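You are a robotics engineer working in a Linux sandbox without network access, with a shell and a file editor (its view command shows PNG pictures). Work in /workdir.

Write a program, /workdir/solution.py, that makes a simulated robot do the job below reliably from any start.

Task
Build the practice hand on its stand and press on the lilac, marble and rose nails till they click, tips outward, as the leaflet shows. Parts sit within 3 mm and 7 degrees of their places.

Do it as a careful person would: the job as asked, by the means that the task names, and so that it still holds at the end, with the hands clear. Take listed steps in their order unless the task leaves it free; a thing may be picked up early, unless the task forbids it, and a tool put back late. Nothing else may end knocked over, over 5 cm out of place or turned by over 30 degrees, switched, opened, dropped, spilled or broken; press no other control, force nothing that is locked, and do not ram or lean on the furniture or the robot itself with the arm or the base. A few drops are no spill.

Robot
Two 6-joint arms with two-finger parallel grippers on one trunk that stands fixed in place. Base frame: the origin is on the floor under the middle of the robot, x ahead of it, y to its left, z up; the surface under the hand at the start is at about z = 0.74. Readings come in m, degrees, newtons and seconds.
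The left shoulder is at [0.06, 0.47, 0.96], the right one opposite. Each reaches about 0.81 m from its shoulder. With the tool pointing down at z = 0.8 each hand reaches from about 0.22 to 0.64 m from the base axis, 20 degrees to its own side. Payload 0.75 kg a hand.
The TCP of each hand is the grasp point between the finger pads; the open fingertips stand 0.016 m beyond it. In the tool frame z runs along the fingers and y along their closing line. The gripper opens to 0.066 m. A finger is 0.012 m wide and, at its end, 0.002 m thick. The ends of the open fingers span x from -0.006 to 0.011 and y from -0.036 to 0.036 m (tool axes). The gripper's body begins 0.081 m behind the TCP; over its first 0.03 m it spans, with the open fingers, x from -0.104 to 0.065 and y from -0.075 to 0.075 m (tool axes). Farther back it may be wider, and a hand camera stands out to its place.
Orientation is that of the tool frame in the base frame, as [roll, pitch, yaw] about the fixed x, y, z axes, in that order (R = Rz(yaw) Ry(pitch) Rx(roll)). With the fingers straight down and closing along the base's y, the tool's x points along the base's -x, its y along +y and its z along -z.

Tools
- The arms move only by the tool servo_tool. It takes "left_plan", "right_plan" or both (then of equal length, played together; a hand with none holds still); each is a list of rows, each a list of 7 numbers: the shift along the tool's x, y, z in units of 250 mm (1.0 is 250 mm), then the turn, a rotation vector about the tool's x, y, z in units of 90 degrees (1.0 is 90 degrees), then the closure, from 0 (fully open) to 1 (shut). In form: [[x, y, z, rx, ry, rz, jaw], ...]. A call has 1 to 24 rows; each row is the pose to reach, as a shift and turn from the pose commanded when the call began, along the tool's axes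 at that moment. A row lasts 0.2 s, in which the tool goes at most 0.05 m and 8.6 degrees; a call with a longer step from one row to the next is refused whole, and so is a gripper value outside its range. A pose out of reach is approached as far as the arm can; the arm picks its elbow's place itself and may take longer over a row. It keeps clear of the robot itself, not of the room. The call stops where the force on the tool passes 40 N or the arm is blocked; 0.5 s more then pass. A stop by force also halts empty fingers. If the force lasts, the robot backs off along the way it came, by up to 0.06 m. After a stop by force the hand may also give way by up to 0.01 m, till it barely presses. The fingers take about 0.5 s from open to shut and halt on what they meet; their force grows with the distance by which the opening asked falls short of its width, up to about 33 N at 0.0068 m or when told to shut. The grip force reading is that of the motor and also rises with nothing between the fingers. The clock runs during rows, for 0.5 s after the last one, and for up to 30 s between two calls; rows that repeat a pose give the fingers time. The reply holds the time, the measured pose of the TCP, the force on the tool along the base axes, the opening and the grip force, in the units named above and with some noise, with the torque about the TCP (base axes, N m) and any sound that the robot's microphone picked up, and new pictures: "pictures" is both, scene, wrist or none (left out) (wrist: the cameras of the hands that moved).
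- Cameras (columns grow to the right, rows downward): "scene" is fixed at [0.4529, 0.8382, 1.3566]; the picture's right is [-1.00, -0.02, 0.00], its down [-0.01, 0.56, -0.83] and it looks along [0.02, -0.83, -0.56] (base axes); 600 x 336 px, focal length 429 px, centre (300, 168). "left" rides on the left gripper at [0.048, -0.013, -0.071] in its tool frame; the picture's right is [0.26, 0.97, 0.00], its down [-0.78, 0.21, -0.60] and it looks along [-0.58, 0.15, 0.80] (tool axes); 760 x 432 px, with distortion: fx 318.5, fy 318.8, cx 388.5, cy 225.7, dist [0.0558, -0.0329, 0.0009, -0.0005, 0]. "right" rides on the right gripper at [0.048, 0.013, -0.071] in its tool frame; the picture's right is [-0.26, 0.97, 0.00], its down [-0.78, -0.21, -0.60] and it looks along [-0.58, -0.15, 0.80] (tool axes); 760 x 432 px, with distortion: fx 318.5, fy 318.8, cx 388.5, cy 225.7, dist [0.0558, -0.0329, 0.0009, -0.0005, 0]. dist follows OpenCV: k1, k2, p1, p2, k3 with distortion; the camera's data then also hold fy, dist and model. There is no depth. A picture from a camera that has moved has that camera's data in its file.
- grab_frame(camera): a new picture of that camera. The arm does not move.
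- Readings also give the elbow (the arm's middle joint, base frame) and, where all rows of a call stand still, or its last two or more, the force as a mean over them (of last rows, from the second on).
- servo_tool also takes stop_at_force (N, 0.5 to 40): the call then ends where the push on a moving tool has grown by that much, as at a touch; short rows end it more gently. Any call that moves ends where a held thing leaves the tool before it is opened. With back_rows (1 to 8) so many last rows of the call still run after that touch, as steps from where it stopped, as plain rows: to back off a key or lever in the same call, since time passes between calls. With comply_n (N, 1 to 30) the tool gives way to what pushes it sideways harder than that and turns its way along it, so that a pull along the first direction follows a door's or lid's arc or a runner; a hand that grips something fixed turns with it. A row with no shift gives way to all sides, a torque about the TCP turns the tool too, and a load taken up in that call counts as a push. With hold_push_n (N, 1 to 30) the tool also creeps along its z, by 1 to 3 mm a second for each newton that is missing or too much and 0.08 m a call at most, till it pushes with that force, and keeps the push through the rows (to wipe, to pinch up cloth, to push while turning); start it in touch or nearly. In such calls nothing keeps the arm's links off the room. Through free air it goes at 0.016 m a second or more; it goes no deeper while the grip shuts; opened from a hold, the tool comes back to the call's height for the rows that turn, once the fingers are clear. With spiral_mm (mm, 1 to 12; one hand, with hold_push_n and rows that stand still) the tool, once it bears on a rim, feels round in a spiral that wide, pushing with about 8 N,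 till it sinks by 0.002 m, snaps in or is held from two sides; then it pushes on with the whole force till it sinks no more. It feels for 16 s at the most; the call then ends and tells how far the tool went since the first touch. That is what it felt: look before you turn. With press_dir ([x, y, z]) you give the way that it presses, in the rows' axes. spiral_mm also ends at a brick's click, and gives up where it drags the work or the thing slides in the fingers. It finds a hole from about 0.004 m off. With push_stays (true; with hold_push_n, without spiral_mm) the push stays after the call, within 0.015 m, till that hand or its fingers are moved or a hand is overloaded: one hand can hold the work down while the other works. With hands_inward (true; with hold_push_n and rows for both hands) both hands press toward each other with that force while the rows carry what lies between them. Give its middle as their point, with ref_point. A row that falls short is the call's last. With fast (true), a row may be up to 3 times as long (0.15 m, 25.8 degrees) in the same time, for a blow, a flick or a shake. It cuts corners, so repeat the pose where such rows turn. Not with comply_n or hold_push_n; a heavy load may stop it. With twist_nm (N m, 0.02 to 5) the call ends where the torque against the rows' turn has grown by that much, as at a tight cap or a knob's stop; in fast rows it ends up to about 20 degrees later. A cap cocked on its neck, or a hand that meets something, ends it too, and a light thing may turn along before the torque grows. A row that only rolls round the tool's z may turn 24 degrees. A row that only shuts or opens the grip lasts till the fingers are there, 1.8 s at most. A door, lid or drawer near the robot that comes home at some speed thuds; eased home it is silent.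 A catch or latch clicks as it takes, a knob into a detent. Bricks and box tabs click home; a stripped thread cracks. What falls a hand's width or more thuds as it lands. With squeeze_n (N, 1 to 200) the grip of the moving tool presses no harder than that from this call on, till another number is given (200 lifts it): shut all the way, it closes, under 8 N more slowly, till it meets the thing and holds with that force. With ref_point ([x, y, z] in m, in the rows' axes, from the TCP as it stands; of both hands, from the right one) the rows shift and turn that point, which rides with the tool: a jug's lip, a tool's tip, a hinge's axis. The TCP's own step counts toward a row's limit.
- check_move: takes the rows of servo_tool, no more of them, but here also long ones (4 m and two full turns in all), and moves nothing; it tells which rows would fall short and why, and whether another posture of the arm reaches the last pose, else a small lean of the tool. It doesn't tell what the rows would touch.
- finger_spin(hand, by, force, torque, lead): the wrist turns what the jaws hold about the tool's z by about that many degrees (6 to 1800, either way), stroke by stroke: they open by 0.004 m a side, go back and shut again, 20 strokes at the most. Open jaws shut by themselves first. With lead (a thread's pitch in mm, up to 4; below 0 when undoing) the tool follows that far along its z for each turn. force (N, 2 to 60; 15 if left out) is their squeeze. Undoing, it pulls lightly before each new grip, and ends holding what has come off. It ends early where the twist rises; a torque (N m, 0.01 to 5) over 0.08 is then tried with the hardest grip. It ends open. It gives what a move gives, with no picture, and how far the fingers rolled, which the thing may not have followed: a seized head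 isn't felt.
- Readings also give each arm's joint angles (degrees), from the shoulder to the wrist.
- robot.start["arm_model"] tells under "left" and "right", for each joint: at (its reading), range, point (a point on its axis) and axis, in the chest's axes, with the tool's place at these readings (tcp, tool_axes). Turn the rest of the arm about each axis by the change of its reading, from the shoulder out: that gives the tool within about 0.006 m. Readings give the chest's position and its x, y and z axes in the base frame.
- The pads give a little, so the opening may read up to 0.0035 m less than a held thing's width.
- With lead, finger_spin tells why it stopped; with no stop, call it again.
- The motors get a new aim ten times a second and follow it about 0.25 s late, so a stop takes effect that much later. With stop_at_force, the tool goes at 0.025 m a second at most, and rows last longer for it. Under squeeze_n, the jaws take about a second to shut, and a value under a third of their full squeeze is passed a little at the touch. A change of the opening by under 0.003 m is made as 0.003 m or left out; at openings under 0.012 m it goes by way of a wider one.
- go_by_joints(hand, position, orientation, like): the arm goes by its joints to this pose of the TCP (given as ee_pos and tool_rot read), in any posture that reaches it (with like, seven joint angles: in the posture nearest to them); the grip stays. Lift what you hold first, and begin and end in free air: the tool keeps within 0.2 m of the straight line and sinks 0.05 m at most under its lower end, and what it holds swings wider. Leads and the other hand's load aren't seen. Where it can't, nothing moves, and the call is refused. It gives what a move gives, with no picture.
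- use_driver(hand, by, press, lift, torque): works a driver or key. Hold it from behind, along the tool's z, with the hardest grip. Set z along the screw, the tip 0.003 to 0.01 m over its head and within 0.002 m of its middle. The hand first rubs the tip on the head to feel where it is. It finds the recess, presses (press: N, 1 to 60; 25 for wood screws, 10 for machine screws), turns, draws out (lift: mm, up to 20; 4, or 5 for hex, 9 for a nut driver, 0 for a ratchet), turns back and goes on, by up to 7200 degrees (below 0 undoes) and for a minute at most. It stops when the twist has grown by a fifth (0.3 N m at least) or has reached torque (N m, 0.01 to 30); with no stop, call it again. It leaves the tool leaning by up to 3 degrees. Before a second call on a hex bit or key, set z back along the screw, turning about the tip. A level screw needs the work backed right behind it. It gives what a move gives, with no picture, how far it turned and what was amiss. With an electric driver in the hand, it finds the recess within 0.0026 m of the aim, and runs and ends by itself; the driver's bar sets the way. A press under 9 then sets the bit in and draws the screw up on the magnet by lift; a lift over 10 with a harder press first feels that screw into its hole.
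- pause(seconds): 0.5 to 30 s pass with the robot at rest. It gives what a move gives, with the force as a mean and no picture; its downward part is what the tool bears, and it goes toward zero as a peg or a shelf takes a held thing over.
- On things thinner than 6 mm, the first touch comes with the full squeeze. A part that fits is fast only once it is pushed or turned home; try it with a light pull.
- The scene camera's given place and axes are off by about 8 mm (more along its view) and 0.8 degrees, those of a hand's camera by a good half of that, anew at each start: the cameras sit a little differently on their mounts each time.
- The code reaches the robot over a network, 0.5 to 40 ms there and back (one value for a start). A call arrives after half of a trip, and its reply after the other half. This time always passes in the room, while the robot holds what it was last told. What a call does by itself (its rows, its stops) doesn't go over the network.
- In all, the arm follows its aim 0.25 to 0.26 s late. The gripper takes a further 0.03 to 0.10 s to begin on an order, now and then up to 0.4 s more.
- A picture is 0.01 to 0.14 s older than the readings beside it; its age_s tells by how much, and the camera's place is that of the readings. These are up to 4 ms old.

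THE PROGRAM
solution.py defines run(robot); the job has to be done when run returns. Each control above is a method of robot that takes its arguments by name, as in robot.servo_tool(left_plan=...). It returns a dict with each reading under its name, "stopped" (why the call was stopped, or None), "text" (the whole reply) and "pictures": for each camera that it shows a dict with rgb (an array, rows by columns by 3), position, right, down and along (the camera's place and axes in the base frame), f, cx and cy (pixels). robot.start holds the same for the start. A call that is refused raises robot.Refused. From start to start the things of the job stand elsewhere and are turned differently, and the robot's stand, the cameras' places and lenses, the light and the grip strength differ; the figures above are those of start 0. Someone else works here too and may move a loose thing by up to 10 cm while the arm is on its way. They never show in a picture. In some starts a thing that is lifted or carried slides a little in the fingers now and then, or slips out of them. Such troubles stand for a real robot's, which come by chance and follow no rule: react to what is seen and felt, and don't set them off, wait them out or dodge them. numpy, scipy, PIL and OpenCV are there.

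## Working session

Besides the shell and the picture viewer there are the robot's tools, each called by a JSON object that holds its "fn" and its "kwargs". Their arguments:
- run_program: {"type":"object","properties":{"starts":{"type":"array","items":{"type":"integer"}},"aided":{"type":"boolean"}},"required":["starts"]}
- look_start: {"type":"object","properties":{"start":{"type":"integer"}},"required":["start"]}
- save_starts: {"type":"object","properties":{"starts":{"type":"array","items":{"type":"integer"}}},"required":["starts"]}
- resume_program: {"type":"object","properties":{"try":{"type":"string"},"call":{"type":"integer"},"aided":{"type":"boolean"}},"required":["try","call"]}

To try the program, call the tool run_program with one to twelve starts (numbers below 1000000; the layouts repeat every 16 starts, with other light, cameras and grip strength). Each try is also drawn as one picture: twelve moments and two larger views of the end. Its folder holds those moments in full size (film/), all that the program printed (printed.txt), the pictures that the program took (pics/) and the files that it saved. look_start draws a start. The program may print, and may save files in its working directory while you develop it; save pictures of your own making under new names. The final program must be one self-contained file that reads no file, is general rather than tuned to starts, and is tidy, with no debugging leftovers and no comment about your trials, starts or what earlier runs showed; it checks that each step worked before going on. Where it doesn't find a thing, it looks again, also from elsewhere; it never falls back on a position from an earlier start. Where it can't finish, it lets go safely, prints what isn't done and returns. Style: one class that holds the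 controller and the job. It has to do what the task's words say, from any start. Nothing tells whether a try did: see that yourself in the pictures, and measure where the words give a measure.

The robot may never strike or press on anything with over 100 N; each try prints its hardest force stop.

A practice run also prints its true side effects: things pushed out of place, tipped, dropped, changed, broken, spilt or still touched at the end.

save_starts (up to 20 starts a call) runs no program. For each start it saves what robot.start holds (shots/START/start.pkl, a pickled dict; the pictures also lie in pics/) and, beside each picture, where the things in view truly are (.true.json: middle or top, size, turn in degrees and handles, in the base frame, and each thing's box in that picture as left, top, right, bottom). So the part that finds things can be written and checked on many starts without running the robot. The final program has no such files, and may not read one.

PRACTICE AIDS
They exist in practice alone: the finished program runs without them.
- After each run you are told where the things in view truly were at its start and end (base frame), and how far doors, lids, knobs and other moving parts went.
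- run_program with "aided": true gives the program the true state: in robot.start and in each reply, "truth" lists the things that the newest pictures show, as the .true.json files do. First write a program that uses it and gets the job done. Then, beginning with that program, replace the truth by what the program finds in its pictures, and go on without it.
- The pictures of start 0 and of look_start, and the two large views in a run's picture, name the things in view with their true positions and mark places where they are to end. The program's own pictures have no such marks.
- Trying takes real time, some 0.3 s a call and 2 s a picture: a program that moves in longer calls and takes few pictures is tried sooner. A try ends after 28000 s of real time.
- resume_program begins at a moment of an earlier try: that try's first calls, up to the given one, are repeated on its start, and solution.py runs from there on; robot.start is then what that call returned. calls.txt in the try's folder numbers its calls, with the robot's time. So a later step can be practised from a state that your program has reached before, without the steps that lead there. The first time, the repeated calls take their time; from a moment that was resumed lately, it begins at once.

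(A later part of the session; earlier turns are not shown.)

View /workdir/v/a.png

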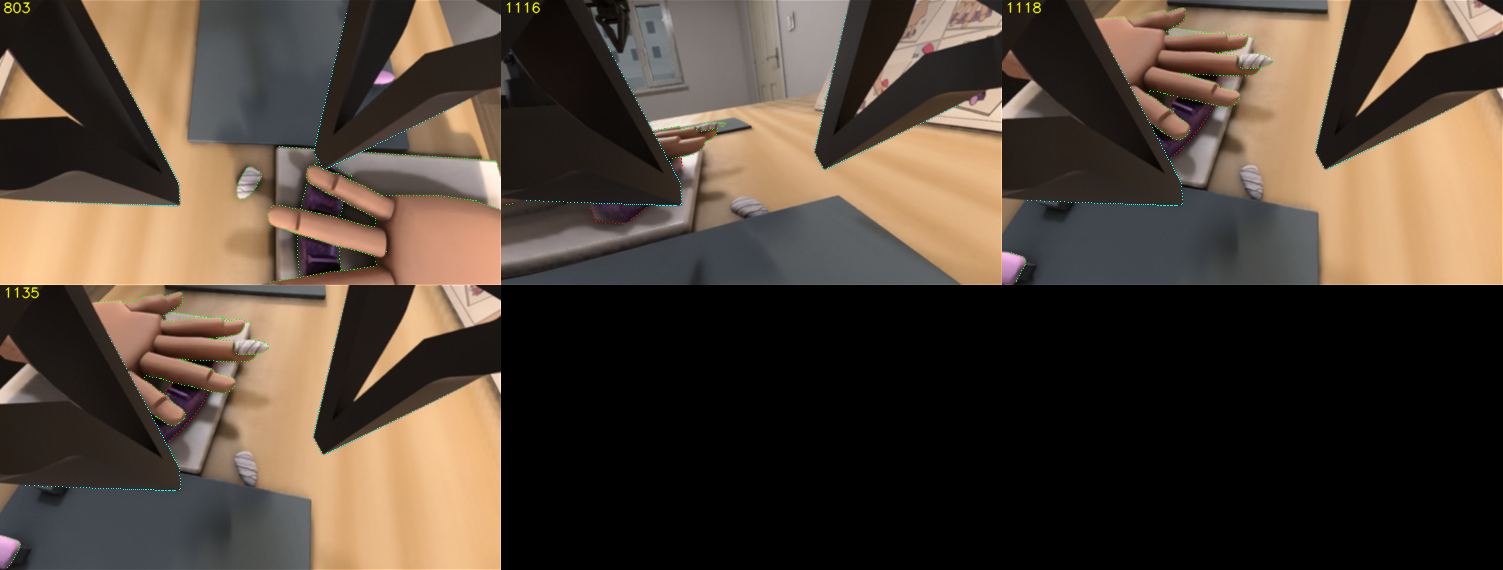

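```bash
cd /workdir; sed -n 1,215p src/b2_pictures.py
```

```text
# ---------------------------------------------------------------- pictures

SHAPE_ERROR = 0.15 * MM


def project(view, points):
    """Pixels of points given in the camera frame; points out of sight fall far outside."""
    z = np.maximum(points[..., 2], 1e-4)
    x, y = points[..., 0] / z, points[..., 1] / z
    near = x * x + y * y < 2.5
    r = np.minimum(x * x + y * y, 2.5)
    k1, k2, p1, p2 = view.dist[:4]
    gain = 1 + k1 * r + k2 * r * r
    u = x * gain + near * (2 * p1 * x * y + p2 * (r + 2 * x * x))
    v = y * gain + near * (2 * p2 * x * y + p1 * (r + 2 * y * y))
    return np.stack([u, v], -1) * view.focal + view.centre


def sample(image, pixels):
    pixels = np.clip(pixels, -99, 9999).astype(np.float32)
    return cv2.remap(image, pixels[..., 0], pixels[..., 1], cv2.INTER_LINEAR, borderMode=cv2.BORDER_REPLICATE)


def in_frame(view, pixels, margin=3):
    return np.all((pixels > margin) & (pixels < np.array(view.rgb.shape[1::-1]) - 1 - margin), axis=-1)


def colours(rgb):
    """Logarithmic brightness, red against green and blue against green."""
    log = np.log(cv2.GaussianBlur(rgb.astype(np.float32), (0, 0), 1.0) + 8)
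    return log.mean(2), log[..., 0] - log[..., 1], log[..., 2] - log[..., 1]


def camera_tint(rgb):
    """The camera's colour cast, judged by the wooden table top, which is the yellowest thing in sight."""
    light, u, v = colours(rgb)
    lit = (light > min(4.3, np.median(light))) & (rgb.max(2) < 245)
    wood = lit & (v < np.percentile(v[lit], 8) + 0.09)
    return np.median(u[wood]) - 0.19, np.median(v[wood]) + 0.235


def develop(picture, tint):
    """A picture with its lens data and, for each tone, a map of where it shows."""
    light, u, v = colours(picture['rgb'])
    u, v = u - tint[0], v - tint[1]
    rgb = cv2.GaussianBlur(picture['rgb'].astype(np.float32), (0, 0), 0.7)
    warm = expit((0.07 - v + u) / 0.025)
    warm_in_blue_light = np.maximum(warm, expit((u + 0.5 * v - 0.035) / 0.015))
    glare = np.clip((rgb[..., 0] - 246) / 6, 0, 1)
    skin = expit((u + 1.05 * v - 0.02) / 0.02) * expit((u - 0.14) / 0.02) * expit(-v / 0.03) * expit((light - 3.7) / 0.12)
    maps = {
        # where red is overexposed, skin looks like wood
        SKIN: np.maximum(skin, 0.45 * glare * expit((-0.1 - v) / 0.02)),
        WHITE: expit((v + 0.10) / 0.025) * expit((0.15 - u) / 0.025) * warm * expit((light - 4.45) / 0.12),
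        BOARD: expit((v - u - 0.07) / 0.03) * expit((0.03 - u) / 0.02),
        PURPLE: expit((u + v - 0.26) / 0.06) * expit((v - 0.5 * u - 0.02) / 0.04) * expit((u - 0.06) / 0.03),
        ROSE: expit((u + v - 0.42) / 0.06) * expit((u - v - 0.2) / 0.04),
        PALE: np.clip((0.35 - np.hypot(1.4 * u, v)) / 0.2, 0, 1) * warm_in_blue_light * expit((light - 4.0) / 0.15),
        WOOD: np.maximum(np.abs(u - 0.19) < 0.07, glare) * (np.abs(v + 0.235) < 0.11) * (light > 4.3),
    }
    # in tinted shade, a tone still stands out from its surroundings in some grade, where it is plausible at all
    grades = {SKIN: (u, skin), WHITE: (np.clip(v, -0.3, 0.02) * warm, expit((v + 0.17) / 0.02) * expit((light - 4.6) / 0.1))}
    return Bag(rgb=rgb, maps=maps, grades=grades, glare=glare,
               focal=np.array([picture['f'], picture.get('fy', picture['f'])]),
               centre=np.array([picture['cx'], picture['cy']]), dist=np.asarray(picture.get('dist', np.zeros(5))))


def outline(view, body, T, scene, gap=3.0):
    """Visible outline points of a body at T in the camera frame, and how a twist of it moves them in the picture."""
    eye = inv(T)[:3, 3]
    facing = np.einsum('efk,ek->ef', body.normals, eye - body.edges[:, 0]) > 0
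    rim = (facing[:, 0] != facing[:, 1]) & (body.tones[body.owner] != HIDDEN)
    ends, owner = body.edges[rim], body.owner[rim]
    seen = apply(T, ends)
    length = norm(np.diff(seen[..., :2] / np.maximum(seen[..., 2:], 0.03), axis=1)[:, 0], axis=1) * view.focal[0]
    total = np.r_[0, np.cumsum(np.minimum(length, 1500))]
    at = np.arange(gap / 2, total[-1], gap)
    e = np.searchsorted(total, at, side='right') - 1
    along = ends[e, 1] - ends[e, 0]
    points = ends[e, 0] + along * ((at - total[e]) / np.diff(total)[e])[:, None]
    out = np.cross(along, points - eye)
    out *= (np.sign(np.sum(out * (points - body.middles[owner[e]]), 1)) / norm(out, axis=1))[:, None]
    rays, tone = apply(T, points + 0.25 * MM * out), body.tones[owner[e]]
    pixels = project(view, apply(T, points))
    keep = np.isinf(first_met([(body, T)], rays)[0])
    whole = max(keep.sum(), 1)
    depth, behind = first_met(scene, rays)
    blends = (behind == tone) | (behind == HIDDEN) | (tone == PALE) & np.isin(behind, (WHITE, GREY))
    keep = in_frame(view, pixels) & (rays[:, 2] > 0.02) & ~blends & ((depth - 1) * norm(rays, axis=1) > -1.5 * MM)
    points, along, rays, pixels, tone = (a[keep] for a in (points, along, rays, pixels, tone))
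    moves = np.stack([project(view, apply(T, points + 1e-6 * axis)) - pixels for axis in np.eye(3)], 2) / 1e-6
    tangent = np.einsum('nik,nk->ni', moves, along)
    normal = tangent[:, ::-1] * [1, -1] / np.maximum(norm(tangent, axis=1), 1e-9)[:, None]
    normal *= np.sign(np.sum(normal * (project(view, rays) - pixels), 1))[:, None]
    moves = np.concatenate([moves, np.cross(points[:, None], moves)], 2)
    return Bag(points=points, pixels=pixels, normal=normal, tone=tone, shown=len(points) / whole,
               moves=moves, J=np.einsum('nik,ni->nk', moves, normal))


def shape_noise(rim):
    """How a model's errors and a picture's blur shift neighbouring outline points alike (square pixels)."""
    scale = norm(rim.J[:, :3], axis=1) * SHAPE_ERROR
    return np.outer(scale, scale) * np.exp(-0.5 * cdist(rim.points, rim.points, 'sqeuclidean') / 0.012 ** 2) + 0.25 ** 2


def find_edges(view, rim, reach):
    """For each outline point the edges met along its normal: offsets in pixels and how well each fits its tone."""
    steps = np.arange(-reach - 4, reach + 5)
    line = rim.pixels[:, None] + steps[None, :, None] * rim.normal[:, None]
    side = rim.normal[:, None, ::-1] * [1.3, -1.3]
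    rgb = (sample(view.rgb, line - side) + sample(view.rgb, line) + sample(view.rgb, line + side)) / 3
    n = len(steps)

    def window(a, start):
        return sum(a[:, 4 + k:n - 4 + k] for k in range(start, start + 3)) / 3

    def sides(image, rows):
        values = sample(image, line[rows])
        return (window(values, -4) + window(values, -3)) / 2, (window(values, 1) + window(values, 2)) / 2

    fit, unclear = np.zeros((2, len(line), n - 8))
    light = np.log(rgb.mean(2) + 8)
    darker = window(light, 1) - window(light, -3)
    for tone in np.unique(rim.tone):
        rows = rim.tone == tone
        if tone in view.maps:
            (inside, outside), glare = sides(view.maps[tone], rows), sides(view.glare, rows)
            fit[rows] = np.clip(1.4 * (inside - outside), 0, 1) ** 2
            if tone != WHITE:
                unclear[rows] = np.maximum(inside, glare[0]) * np.maximum(glare[0], glare[1] * outside / 0.45).clip(0, 1)
            if tone in view.grades:
                grade, plausible = (sides(image, rows) for image in view.grades[tone])
                fit[rows] = np.maximum(fit[rows], plausible[0] * np.clip((grade[0] - grade[1]) / 0.16, 0, 1) ** 2)
        elif tone == DARK:
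            fit[rows] = np.clip(darker[rows] / 0.5, 0, 1) ** 2 * expit((window(light[rows], 1) - 4.25) / 0.06)
        else:
            fit[rows] = np.clip(darker[rows] / 0.15, 0, 1) ** 2
    change = rgb[:, 2:] - rgb[:, :-2]
    hue = np.outer(rim.tone == SKIN, (4, -8, 4)) + np.outer(rim.tone == PALE, (3, 0, -3))
    slope = np.hypot(norm(change, axis=2), np.einsum('nsk,nk->ns', change, hue))
    before, peak, after = slope[:, 2:-4], slope[:, 3:-3], slope[:, 4:-2]
    offset = steps[4:-4] + np.clip(0.5 * (before - after) / np.minimum(before - 2 * peak + after, -1e-6), -0.5, 0.5)
    strongest = cv2.dilate(peak, np.ones((1, 7), np.uint8))
    fit = np.maximum(fit, 0.6 * unclear * np.clip((peak - 4) / 10, 0, 1))
    fit *= (peak >= before) & (peak > after) & in_frame(view, line[:, 4:-4], 2)
    return offset, fit * (peak / np.maximum(strongest, 1e-6)) ** 2 * peak / (peak + 8)


def nearest_edge(offset, fit, expected, width):
    """The offset of the edge near where it is expected, and a weight from 0 to 1 for there being one."""
    weight = fit * np.exp(-0.5 * ((offset - expected[:, None]) / width) ** 2)
    total = weight.sum(1)
    return (weight * offset).sum(1) / np.maximum(total, 1e-9), total / (total + 0.12)


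def search(view, bodies, covers, doubt):
    """Samples twists of the bodies widely for those at which their outlines best enclose their tones."""
    rims = [outline(view, body, T, bodies + covers, 6) for body, T in bodies]
    variances, axes = np.linalg.eigh(doubt)
    root = axes * np.sqrt(np.maximum(variances, 0))
    moves = np.vstack([rim.moves @ root[6 * k:6 * k + 6] for k, rim in enumerate(rims)])
    main = np.linalg.eigh(np.einsum('nik,nil->kl', moves, moves))[1][:, -6:]
    pixels, normal, tones = (np.concatenate([getattr(rim, name) for rim in rims]) for name in ('pixels', 'normal', 'tone'))
    maps = {tone: cv2.GaussianBlur(view.maps[tone], (0, 0), 2) for tone in set(tones) & set(view.maps)}
    if not maps:
        return np.zeros((len(bodies), 6))
    dice = np.random.default_rng(0)
    draws = dice.normal(0, 1.5, (4000, 6))
    for _ in range(5):
        at = pixels + np.einsum('nik,dk->dni', moves @ main, draws, optimize=True)
        contrast = sum((sample(member, (at - 4 * normal)[:, tones == tone]) - sample(member, (at + 4 * normal)[:, tones == tone])).sum(1)
                       for tone, member in maps.items())
        best = draws[np.argsort(0.003 * np.sum(draws ** 2, 1) - contrast / len(tones))[:30]]
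        draws = np.vstack([best, dice.choice(best, 800) + dice.multivariate_normal(np.zeros(6), 0.25 * np.cov(best.T), 800)])
    return (root @ main @ best[0]).reshape(-1, 6)


def align(view, bodies, covers, doubt, widely=False):
    """Fits (body, pose) pairs, whose twists have the joint covariance doubt, to the edges in a picture."""
    count = len(bodies)
    twists, reach = (search(view, bodies, covers, doubt), np.full(count, 10)) if widely else (np.zeros((count, 6)), None)
    for _ in range(6):
        placed = [(body, T @ from_twist(twist)) for (body, T), twist in zip(bodies, twists)]
        rims = [outline(view, body, T, placed + covers) for body, T in placed]
        if reach is None:
            blocks = [doubt[6 * k:6 * k + 6, 6 * k:6 * k + 6] for k in range(count)]
            reach = np.array([np.sqrt(np.max(np.sum(rim.J @ block * rim.J, 1), initial=0)) for rim, block in zip(rims, blocks)])
            reach = np.clip(2 * reach + 2, 5, 40)
        edges = [find_edges(view, rim, int(far)) if len(rim.J) else None for rim, far in zip(rims, reach)]
        start, noises = twists.copy(), [shape_noise(rim) for rim in rims]
        for share in (0.5, 0.35, 0.25, 0.18):
            H, pull, hits = np.zeros((6 * count, 6 * count)), np.zeros((count, 6)), np.zeros(count)
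            for k, rim in enumerate(rims):
                if edges[k]:
                    width = max(reach[k] * share, 0.9)
                    offset, weight = nearest_edge(*edges[k], rim.J @ (twists[k] - start[k]), width)
                    weighted = solve(noises[k] + np.diag((1.5 * width) ** 2 / (weight + 1e-6)), rim.J).T
                    H[6 * k:6 * k + 6, 6 * k:6 * k + 6] = weighted @ rim.J
                    pull[k], hits[k] = weighted @ (offset + rim.J @ start[k]), weight.mean()
            twists = (doubt @ solve(np.eye(6 * count) + H @ doubt, pull.ravel())).reshape(-1, 6)
        if reach.max() <= 4:
            break
        reach = np.maximum(reach * 0.5, 4)
    score = np.average(hits, weights=[len(rim.J) ** 0.5 + 1e-6 for rim in rims])
    return Bag(twists=twists, H=H, pull=pull.ravel(), hits=hits, rims=rims, score=score)


def stencil(body, tone, yaw, grid, cells):
    """A body seen from above on a grid: +1 where it has the tone, and as much below 0 in a band around that."""
    mask = np.zeros((2 * cells + 1,) * 2, np.uint8)
    for corners in (c for c, own in zip(body.corners, body.tones) if own == tone):
        hull = cv2.convexHull((apply(spin('z', yaw), corners - body.centre)[:, :2] / grid + cells).astype(np.float32))
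        cv2.fillConvexPoly(mask, np.round(hull * 8).astype(np.int32), 1, shift=3)
    mask = cv2.erode(mask, np.ones((2, 2), np.uint8)) if mask.sum() > 60 else mask
    band = cv2.dilate(mask, np.ones((9, 9), np.uint8)) - cv2.dilate(mask, np.ones((3, 3), np.uint8))
```

```bash
cd /workdir && ls && wc -l src/*.py && cat build.sh && cat devrun.py | head -80
```

```text
__pycache__
an1.py
an2.py
an3.py
an4.py
an5.py
an6.py
an7.py
an8.py
an9.py
bodyB.pkl
build.sh
bundle.py
cal.py
core.py
dev.py
devrun.py
dv.py
ed.py
fing.pkl
fit2.py
fitdev.py
fl.py
job.py
lg.py
m_jaw.pkl
nail.pkl
o1.txt
o2.txt
old.tgz
ortho.py
palm.pkl
pics
runs
shade.pkl
shade2.pkl
sheet.py
shots
show.py
solution.py
solution_fallback.py
src
src_v10
src_v11
src_v12
src_v13
src_v6
start0
t1.py
t2.py
up.py
v
zoom.py
    75 src/a_base.py
   130 src/b1_shapes.py
   283 src/b2_pictures.py
    43 src/b3_kinds.py
   103 src/b4_grips.py
    44 src/b5_steps.py
    47 src/c_head.py
   254 src/d_arm.py
   310 src/e_see.py
   293 src/f_plan.py
   286 src/g_handle.py
   419 src/h_job.py
     2 src/z_run.py
  2289 total
#!/bin/bash
cd /workdir; python3 - <<'P'
import glob
parts=[open(f).read().rstrip('\n') for f in sorted(glob.glob('src/*.py'))]
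out=parts[0]
for p in parts[1:]: out+=('\n\n' if p.startswith('    ') else '\n\n\n')+p
open('job.py','w').write(out+'\n')
P
import sys; sys.path.insert(0,'/workdir')
from dv import *
def run(robot):
    watch(HandBuilder(Tap(robot))).run()
```

```bash
cd /workdir && cat src/f_plan.py
```

```text
    # ------------------------------------------------------------ planning

    def other(self, arm):
        return self.left if arm is self.right else self.right

    def room(self, points, obstacles):
        """Least distance (mm) of points from the obstacles."""
        least = 0.1
        for body, T in obstacles:
            near = points[norm(points - apply(T, body.centre), axis=1) < body.radius + 0.02]
            if len(near):
                least = min(least, distance_to(body, apply(inv(T), near)))
        return least / MM

    def jaw_room(self, tool, width, obstacles):
        """The room for jaws so wide, which may come down on a board."""
        jaws = apply(tool, jaw_points(width))
        return self.room(jaws, [(body, T) for body, T in obstacles if BOARD not in body.tones or body.centre[2] > jaws[:, 2].min()])

    def obstacles(self, but=None):
        """Body and pose of all known things, but for one and what is on it."""
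        ignored = [but, *self.family(but)] if but else []
        return self.fixtures + [(POST_WITH_NAIL if self.on_post(thing) else thing.kind.body, self.where(thing))
                                for thing in self.known() if not any(thing is one for one in ignored)]

    def stretch(self, arm, wrists):
        """How awkward places of the wrist are to reach."""
        reach = norm(wrists - arm.points[1], axis=-1)
        return np.where((reach > REACH) | (reach < 0.2), np.inf, (np.maximum(reach - 0.54, 0) / 0.02) ** 2)

    def strain(self, arm, tool, width, obstacles, own=(), depth=0):
        """How awkward a tool pose is, with jaws so wide and a command so deep; infinite if out of reach or blocked."""
        stretch = self.stretch(arm, apply(tool, WRIST))
        if np.isinf(stretch):
            return np.inf
        housing, jaw_room = apply(tool, HOUSING), self.jaw_room(tool, width, obstacles)
        housing_room = min(self.room(housing, [*obstacles, *own]), (housing[:, 2].min() - TABLE) / MM - 4)
        q = self.joints_for(arm, tool) if housing_room > 2 and jaw_room > -1.5 else None
        platform_room = -1 if q is None else (apply(above(self.chain(arm, q)[0], -depth), HOUSING)[:, ::2] - PLATFORM).max(1).min() / MM
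        if platform_room < 0:
            return np.inf
        into_leaflet = housing[:, 0] - max(0.55 if self.leaflet is None else self.leaflet[0], tool[0, 3] + 0.02) - 0.4 * (housing[:, 2] - TABLE)
        margins = np.minimum(q - arm.limits[:, 0], arm.limits[:, 1] - q) / DEG
        lacks = np.r_[(20 - housing_room) / 6, 2 - jaw_room, (16 - platform_room) / 6, into_leaflet.max() / 0.01,
                      (20 - margins) / 10, (30 - q[4] / DEG) / 10]
        return stretch + np.sum(np.maximum(lacks, 0) ** 2)

    def strains(self, thing, grips, T):
        """The strain for each arm and grip on a thing at a pose."""
        obstacles, body, width = self.obstacles(thing), thing.kind.body, min(thing.kind.width + 6, 66)
        return np.array([[self.strain(arm, T @ grip.T, width, obstacles, [(body, T)]) for grip in grips] for arm in self.arms])

    def cheapest(self, costs, grips):
        k, g = np.unravel_index(costs.argmin(), costs.shape)
        return Bag(cost=costs[k, g], arm=self.arms[k], grip=grips[g], hold=grips[g].T, put=None, then=None)

    def seat_of(self, step):
        """Where a part belongs, also before what it goes on is there."""
        return (self.where(step.on.thing) if step.on.done else self.seat_of(step.on)) @ step.seat

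    def fitting_costs(self, step, thing):
        """For each arm and grip, how awkward it is to fit the part with it."""
        seat, grips = self.seat_of(step), thing.kind.grips
        costs = np.array([np.inf if grip.askew else grip.cost + grip.crowding for grip in grips]) + self.strains(thing, grips, seat)
        wrists = np.array([apply(seat @ shift(*step.fit.way[0]) @ grip.T, WRIST) for grip in grips])
        return np.where([np.isinf(self.stretch(arm, wrists)) for arm in self.arms], np.inf, costs)

    def taking_costs(self, thing, grips, side=np.eye(4)):
        """For each arm and grip, how awkward it is to take a thing with it; grips that this step has used before cost more."""
        uses = [[self.used[arm.name, id(grip)] for grip in grips] for arm in self.arms]
        return self.strains(thing, grips, self.where(thing) @ side) + 3 * np.array(uses)

    def plan(self, step, thing):
        """The arm and grip to take a part with; put is where the tool sets it down if that grip cannot fit it."""
        T, grips, give = self.where(thing), thing.kind.grips, self.fitting_costs(step, thing)
        again = give + (thing.kind.group == 'nail') * slant_costs(grips)
        if thing.kind.group in END_GRIPS and T[2, 2] < 0.6:
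            return self.plan_turnover(thing, give)
        if thing.kind.group == 'nail' and T[2, 2] < 0:
            return self.plan_flip(thing, again)
        take = self.taking_costs(thing, grips) + self.lies_flat(thing) * slant_costs(grips)
        best = self.cheapest(take + give, grips)
        if self.engaged(step, thing):
            best.hold = shift(z=2 * (thing.kind.group == 'nail')) @ best.hold
        elif best.cost > RELAY_COST + 3:
            best = min(best, self.plan_relay(thing, (grips, take + [grip.cost for grip in grips]), (grips, again)), key=COST)
        return best

    def plan_turnover(self, thing, give):
        """For a part that has rolled over: one hand takes it by its end and offers it to the other in the air."""
        T, grips, ends = self.where(thing), thing.kind.grips, END_GRIPS[thing.kind.group]
        side = turned(thing.kind.body, spin('y', -90 * round(np.arctan2(-T[2, 0], T[2, 2]) / (90 * DEG))))
        take = self.taking_costs(thing, ends, side) + [end.cost for end in ends]
        give = np.minimum(give, 2 * RELAY_COST) + [np.inf if grip.askew else grip.cost for grip in grips]
        firsts, seconds = np.array([side @ end.T @ TIP for end in ends]), np.array([grip.T @ TIP for grip in grips])
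        angles = np.arccos(np.clip(firsts[:, :3, 2] @ seconds[:, :3, 2].T, -1, 1)) / DEG
        apart = (cdist(firsts[:, :3, 3], seconds[:, :3, 3]) > 0.023) & (np.abs(angles - 110) < 55)
        bounds = take[:, :, None] + give[::-1, None] + np.where(apart, ((angles - 90) / 12) ** 2, np.inf)
        best = Bag(cost=np.inf)
        for k, i, j in zip(*np.unravel_index(np.argsort(bounds, None)[:600], bounds.shape)):
            if bounds[k, i, j] >= best.cost - 1:
                break
            arm, taker, hold = self.arms[k], self.arms[1 - k], side @ ends[i].T
            for air in self.meeting_poses(arm, firsts[i], seconds[j]):
                cost = bounds[k, i, j]
                for mm, width in (0, thing.kind.width + 6), (38, 66):
                    if cost < best.cost:
                        cost += self.strain(taker, air @ shift(z=mm) @ grips[j].T, width, [(OTHER_HAND, air @ hold)])
                if cost < best.cost:
                    cost += self.strain(arm, air @ hold, thing.kind.width, [])
                if cost < best.cost:
                    best = Bag(cost=cost, arm=arm, grip=ends[i], hold=hold, put=None, air=air,
                               then=Bag(arm=taker, grip=grips[j], hold=grips[j].T))
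        return best

    def meeting_poses(self, arm, first, second):
        """Poses of a part at which this arm's fingertips and the other's, given in its frame, come to it from their own sides."""
        a, b = first[:3, 2], second[:3, 2]
        y, z = (b - a) * arm.side / norm(b - a), -(a + b) / norm(a + b)
        between = inv(pose((first + second)[:3, 3] / 2, np.c_[np.cross(y, z), y, z]))
        return [pose((x, y, 0.89)) @ spin('z', yaw) @ between for x, y, yaw in product((0.32, 0.39), (-0.05, 0.05), (0, 30, -30))]

    def plan_flip(self, thing, give):
        """For a nail on its back: flips it over if it can well be taken for that, or else moves it to where it can."""
        grips, take = thing.kind.grips, self.taking_costs(thing, [FLIP_TAKE], ON_ITS_BACK)
        for margin in (0.03, 0.015) if take.min() < 15 else ():
            plan = self.plan_relay(thing, (FLIP_ENDS, take + [end.cost for end in FLIP_ENDS]), (grips, give), margin)
            if np.isfinite(plan.cost):
                plan.grip = FLIP_TAKE
                break
        else:
            take = self.taking_costs(thing, grips, ON_ITS_BACK) + [grip.cost for grip in grips] + slant_costs(grips) / 4
            plan = self.plan_relay(thing, (grips, take), ([FLIP_TAKE], np.zeros((2, 1))), 0.02)
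        if np.isfinite(plan.cost):
            plan.hold = ON_ITS_BACK @ plan.grip.T
        return plan

    def free_places(self, thing, margin):
        """Poses at which a part would lie on a flat spot with so much empty room around it."""
        grid, body = 0.004, thing.kind.body
        xs, ys = np.arange(self.table_edge + 0.012, self.leaflet[0], grid), np.arange(-0.3, 0.4, grid)
        floor = np.stack(np.broadcast_arrays(xs[:, None], ys, TABLE), -1)
        eye = np.array([0.4, 0, 20.0])
        others = [(own, inv(pose(eye)) @ T) for own, T in self.obstacles(thing)]
        heights = np.maximum((1 - first_met(others, floor.reshape(-1, 3) - eye)[0]) * (eye[2] - TABLE), 0).reshape(floor.shape[:2])
        heights = np.pad(heights, 1, constant_values=1)
        low, high = body.points.min(0) - margin, body.points.max(0) + margin
        footprint = box(np.linspace(low[0], high[0], 12), np.linspace(low[1], high[1], 16), (0,))
        places = []
        for x, y, yaw in product(xs[::4], ys[::6], range(0, 360, 30)):
            T = pose((x, y, TABLE)) @ spin('z', yaw) @ pose(-body.centre * (1, 1, 0))
            cells = np.clip(np.round((apply(T, footprint)[:, :2] - (xs[0], ys[0])) / grid).astype(int) + 1, 0, np.array(heights.shape) - 1)
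            under = heights[cells[:, 0], cells[:, 1]]
            if under.max() < 0.012 and np.ptp(under) < 0.0015:
                places.append(above(T, (under.max() - body.points[:, 2].min()) / MM))
        return np.array(places).reshape(-1, 4, 4)

    def plan_relay(self, thing, first, second, margin=0.012):
        """Finds a place to set a part down with one of the first grips and take it with one of the second.

        Each comes as the grips and their costs for either arm.
        """
        places, obstacles, width = self.free_places(thing, margin), self.obstacles(thing), min(thing.kind.width + 10, 66)
        legs = []
        for grips, costs in first, second:
            wrists = np.einsum('pij,gj->pgi', places[:, :3, :3], [apply(grip.T, WRIST) for grip in grips]) + places[:, None, :3, 3]
            rough = np.stack([self.stretch(arm, wrists) for arm in self.arms], 1) + costs
            legs.append((rough.reshape(len(places), costs.size), costs, grips))
        best = Bag(cost=np.inf)
        detour = 3 * norm(places[:, :3, 3] - self.where(thing)[:3, 3], axis=1)
        bounds = RELAY_COST + detour + sum(rough.min(1) for rough, _, _ in legs)
        for p in np.argsort(bounds)[:300]:
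            if bounds[p] >= best.cost - 1:
                break
            choices = []
            for rough, costs, grips in legs:
                options = [np.unravel_index(i, costs.shape) for i in np.argsort(rough[p])[:4]]
                choices.append(min((costs[k, g] + self.strain(self.arms[k], places[p] @ grips[g].T, width, obstacles), k, g) for k, g in options))
            cost, k, g = choices[0]
            cost += choices[1][0] + detour[p] + RELAY_COST
            if cost < best.cost:
                grip = first[0][g]
                best = Bag(cost=cost, arm=self.arms[k], grip=grip, hold=grip.T, put=places[p] @ grip.T, then=None)
        return best

    def plan_push(self, thing):
        """The arm, the pose of its shut jaws behind a part, and the slide that best pushes the part into the open."""
        obstacles, middle = self.obstacles(thing), self.middle(thing)
        points, options = apply(self.where(thing), thing.kind.body.points), []
        for way in range(0, 360, 30):
            ahead = spin('z', way)[:3, 0] * MM
            blocked = -min(0, *(self.room(points + mm * ahead + (0, 0, 2 * MM), obstacles) for mm in (8, 16, 30)))
            overhead = min(self.room(points + 30 * ahead + (0, 0, mm * MM), obstacles) for mm in (15, 30, 45))
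            rear = np.r_[middle[:2], points[:, 2].min() + MM] + ahead * ((points - middle) @ ahead).min() / MM ** 2
            if middle[0] + 40 * ahead[0] < self.table_edge + 0.025:
                continue
            for gap, flip, roll, lean in product((5, 1, -2), (90, -90), (0, 20, 35), (0, 20, -20, 40, -40)):
                turn = spin('z', way) @ spin('y', roll) @ spin('z', flip) @ spin('y', lean) @ DOWN
                tool = pose(rear - gap * ahead - turn[:3, :3] @ lowest_corner(turn), turn[:3, :3])
                cost = 4 * blocked + max(15 - overhead, 0) + 5 - gap + roll / 10 + abs(lean) / 10
                options += [Bag(cost=cost, arm=arm, tool=tool, slide=(30 + gap) * ahead) for arm in self.arms]
        best = Bag(cost=np.inf)
        for option in sorted(options, key=COST):
            for T in option.tool, option.tool @ shift(z=-25), pose(option.slide / 2) @ option.tool, pose(option.slide) @ option.tool:
                if option.cost < best.cost:
                    option.cost += self.strain(option.arm, T, 0, obstacles) / 2
            best = min(best, option, key=COST)
        return best

    def plan_hold(self, arm, finger, busy):
        """A pose in which shut jaws hold the palm down near a finger, clear of the other hand at its poses."""
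        palm = self.steps['palm'].thing
        T, obstacles = self.where(palm), self.obstacles(palm) + self.family_shapes(palm) + [(OTHER_HAND, tool) for tool in busy]
        costs = [hold.cost + norm((hold.T @ TIP - finger.T)[:2, 3]) / 0.015 for hold in PALM_HOLDS]
        bounds = costs + self.stretch(arm, np.array([apply(T @ hold.T, WRIST) for hold in PALM_HOLDS]))
        best = Bag(cost=np.inf)
        for k in np.argsort(bounds):
            if bounds[k] >= best.cost - 1:
                break
            cost = 0
            for mm in (0, 30):
                if cost < best.cost:
                    tool = above(T @ PALM_HOLDS[k].T, mm)
                    cost = max(cost, costs[k] + self.strain(arm, tool, 0, obstacles, [(PALM.body, T)], PRESS_DEPTH))
            if cost < best.cost:
                best = Bag(cost=cost, T=PALM_HOLDS[k].T)
        return best

    def plan_press(self, nail):
        """The arm and the turn of its tool to press a nail with, and where the other hand holds the palm."""
        T, options = self.where(nail), []
        for arm, press in product(self.arms, NAIL_PRESSES):
            tool = self.pressing_pose(nail, T @ press.T)
            change = norm(to_twist(inv(self.tool(arm)) @ tool) / spread(200, 30))
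            cost = press.cost + min(change, 2) + 3 * self.used[arm.name, id(press)]
            options.append(Bag(cost=cost + self.strain(arm, tool, 0, self.obstacles(nail.parent), depth=PRESS_DEPTH), arm=arm, press=press, tool=tool))
        best = Bag(cost=np.inf)
        for option in sorted(options, key=COST)[:20]:
            if option.cost + 6 < best.cost:
                option.hold = self.plan_hold(self.other(option.arm), nail.parent, [above(option.tool, mm) for mm in (0, 20)])
                option.cost += option.hold.cost
                best = min(best, option, key=COST)
        return best

    def pressing_pose(self, nail, turn):
        """The pose, turned like this, in which shut jaws touch a nail's top."""
        return pose(apply(self.where(nail), NAIL_TOP) - turn[:3, :3] @ lowest_corner(turn), turn[:3, :3])

    def family_shapes(self, thing):
        return [(member.kind.body, self.where(member)) for member in self.family(thing)]

    def best_stand_shift(self):
        """How far to pull the stand so that the arms reach the work on it, the palm's seat with the arm that can fetch the palm."""
        T, obstacles, palm = self.where(self.stand), self.obstacles(self.stand), self.steps['palm']
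        take = self.taking_costs(self.find(PALM)[0], PALM.grips)
        take = np.minimum(take, np.minimum(take.min(1, keepdims=True), RELAY_COST) + RELAY_COST)
        jobs = [(step, step.kind.grips, take * 2 if step is palm else 0) for step in self.work() if not step.done]
        jobs += [(palm, PALM_HOLDS, np.array(barred)) for barred in ([[0], [np.inf]], [[np.inf], [0]])]
        jobs = [(np.array([apply(self.seat_of(step) @ grip.T, WRIST) for grip in grips]),
                 np.array([np.inf if grip.askew else grip.cost for grip in grips]) + extra) for step, grips, extra in jobs]
        plates = [apply(T, box(np.linspace(-1, 1, 19) * (90 - inset), np.linspace(-1, 1, 21) * (100 - inset), (3,)) * MM) for inset in (0, 10, 20)]

        def cost(move):
            effort = sum(min(60, np.min([self.stretch(arm, wrists + move) for arm in self.arms] + costs)) for wrists, costs in jobs)
            overlaps = [move.any() and any(self.room(plate + move * share, obstacles) < 0 for share in (0.3, 0.6, 1)) for plate in plates]
            strip = ((plates[0] + move)[:, 0].min() - self.table_edge) / MM
            return effort + np.dot(overlaps, (7, 15, 200)) + max(0, -strip) + np.clip(80 - strip, 0, 40) / 2 + (3 + norm(move) / 0.012) * move.any()

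        return min((np.array([x, y, 0]) * MM for x in range(0, -181, -15) for y in (0, 10, -10, 20, -20, 35, -35, 50, -50)), key=cost)

    def vantage(self, arm, target, distance, yaw):
        """A pose from which the camera looks down at the target, at about this heading, or None."""
        best = np.inf, None
        for turn, pitch in product((0, 25, -25, 50, -50), (-20, -5, 10, 25)):
            T = self.aim_camera(arm, spin('z', yaw + turn) @ spin('y', -pitch) @ DOWN, target, distance)
            cost = (turn / 40) ** 2 + ((pitch + 15) / 25) ** 2
            if cost < best[0]:
                best = min(best, (cost + self.strain(arm, T, 66, []), T), key=lambda option: option[0])
        return best[1]

    def low_vantage(self, thing):
        """The arm and a pose from which its camera sees a thing closely and from low down."""
        options = []
        for arm, yaw, lean in product(self.arms, range(0, 360, 30), (42, 30, 18)):
            T = self.aim_camera(arm, spin('z', yaw) @ spin('y', -lean) @ DOWN, self.middle(thing), 0.12)
            T = above(T, max(0, TABLE + 0.025 - apply(T, jaw_points(66))[:, 2].min()) / MM)
            options.append(Bag(cost=self.strain(arm, T, 66, self.obstacles()) + (42 - lean) / 3, arm=arm, tool=T))
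        return min(options, key=COST)

    def aim_camera(self, arm, turn, target, distance):
        """The pose with this turn from which the camera shows the target clear of the jaws."""
        sight = np.array([-0.42, 0.1 * arm.side, 0.9])
        return pose(target - turn[:3, :3] @ (sight / norm(sight) * distance + arm.mount[:3, 3]), turn[:3, :3])
```

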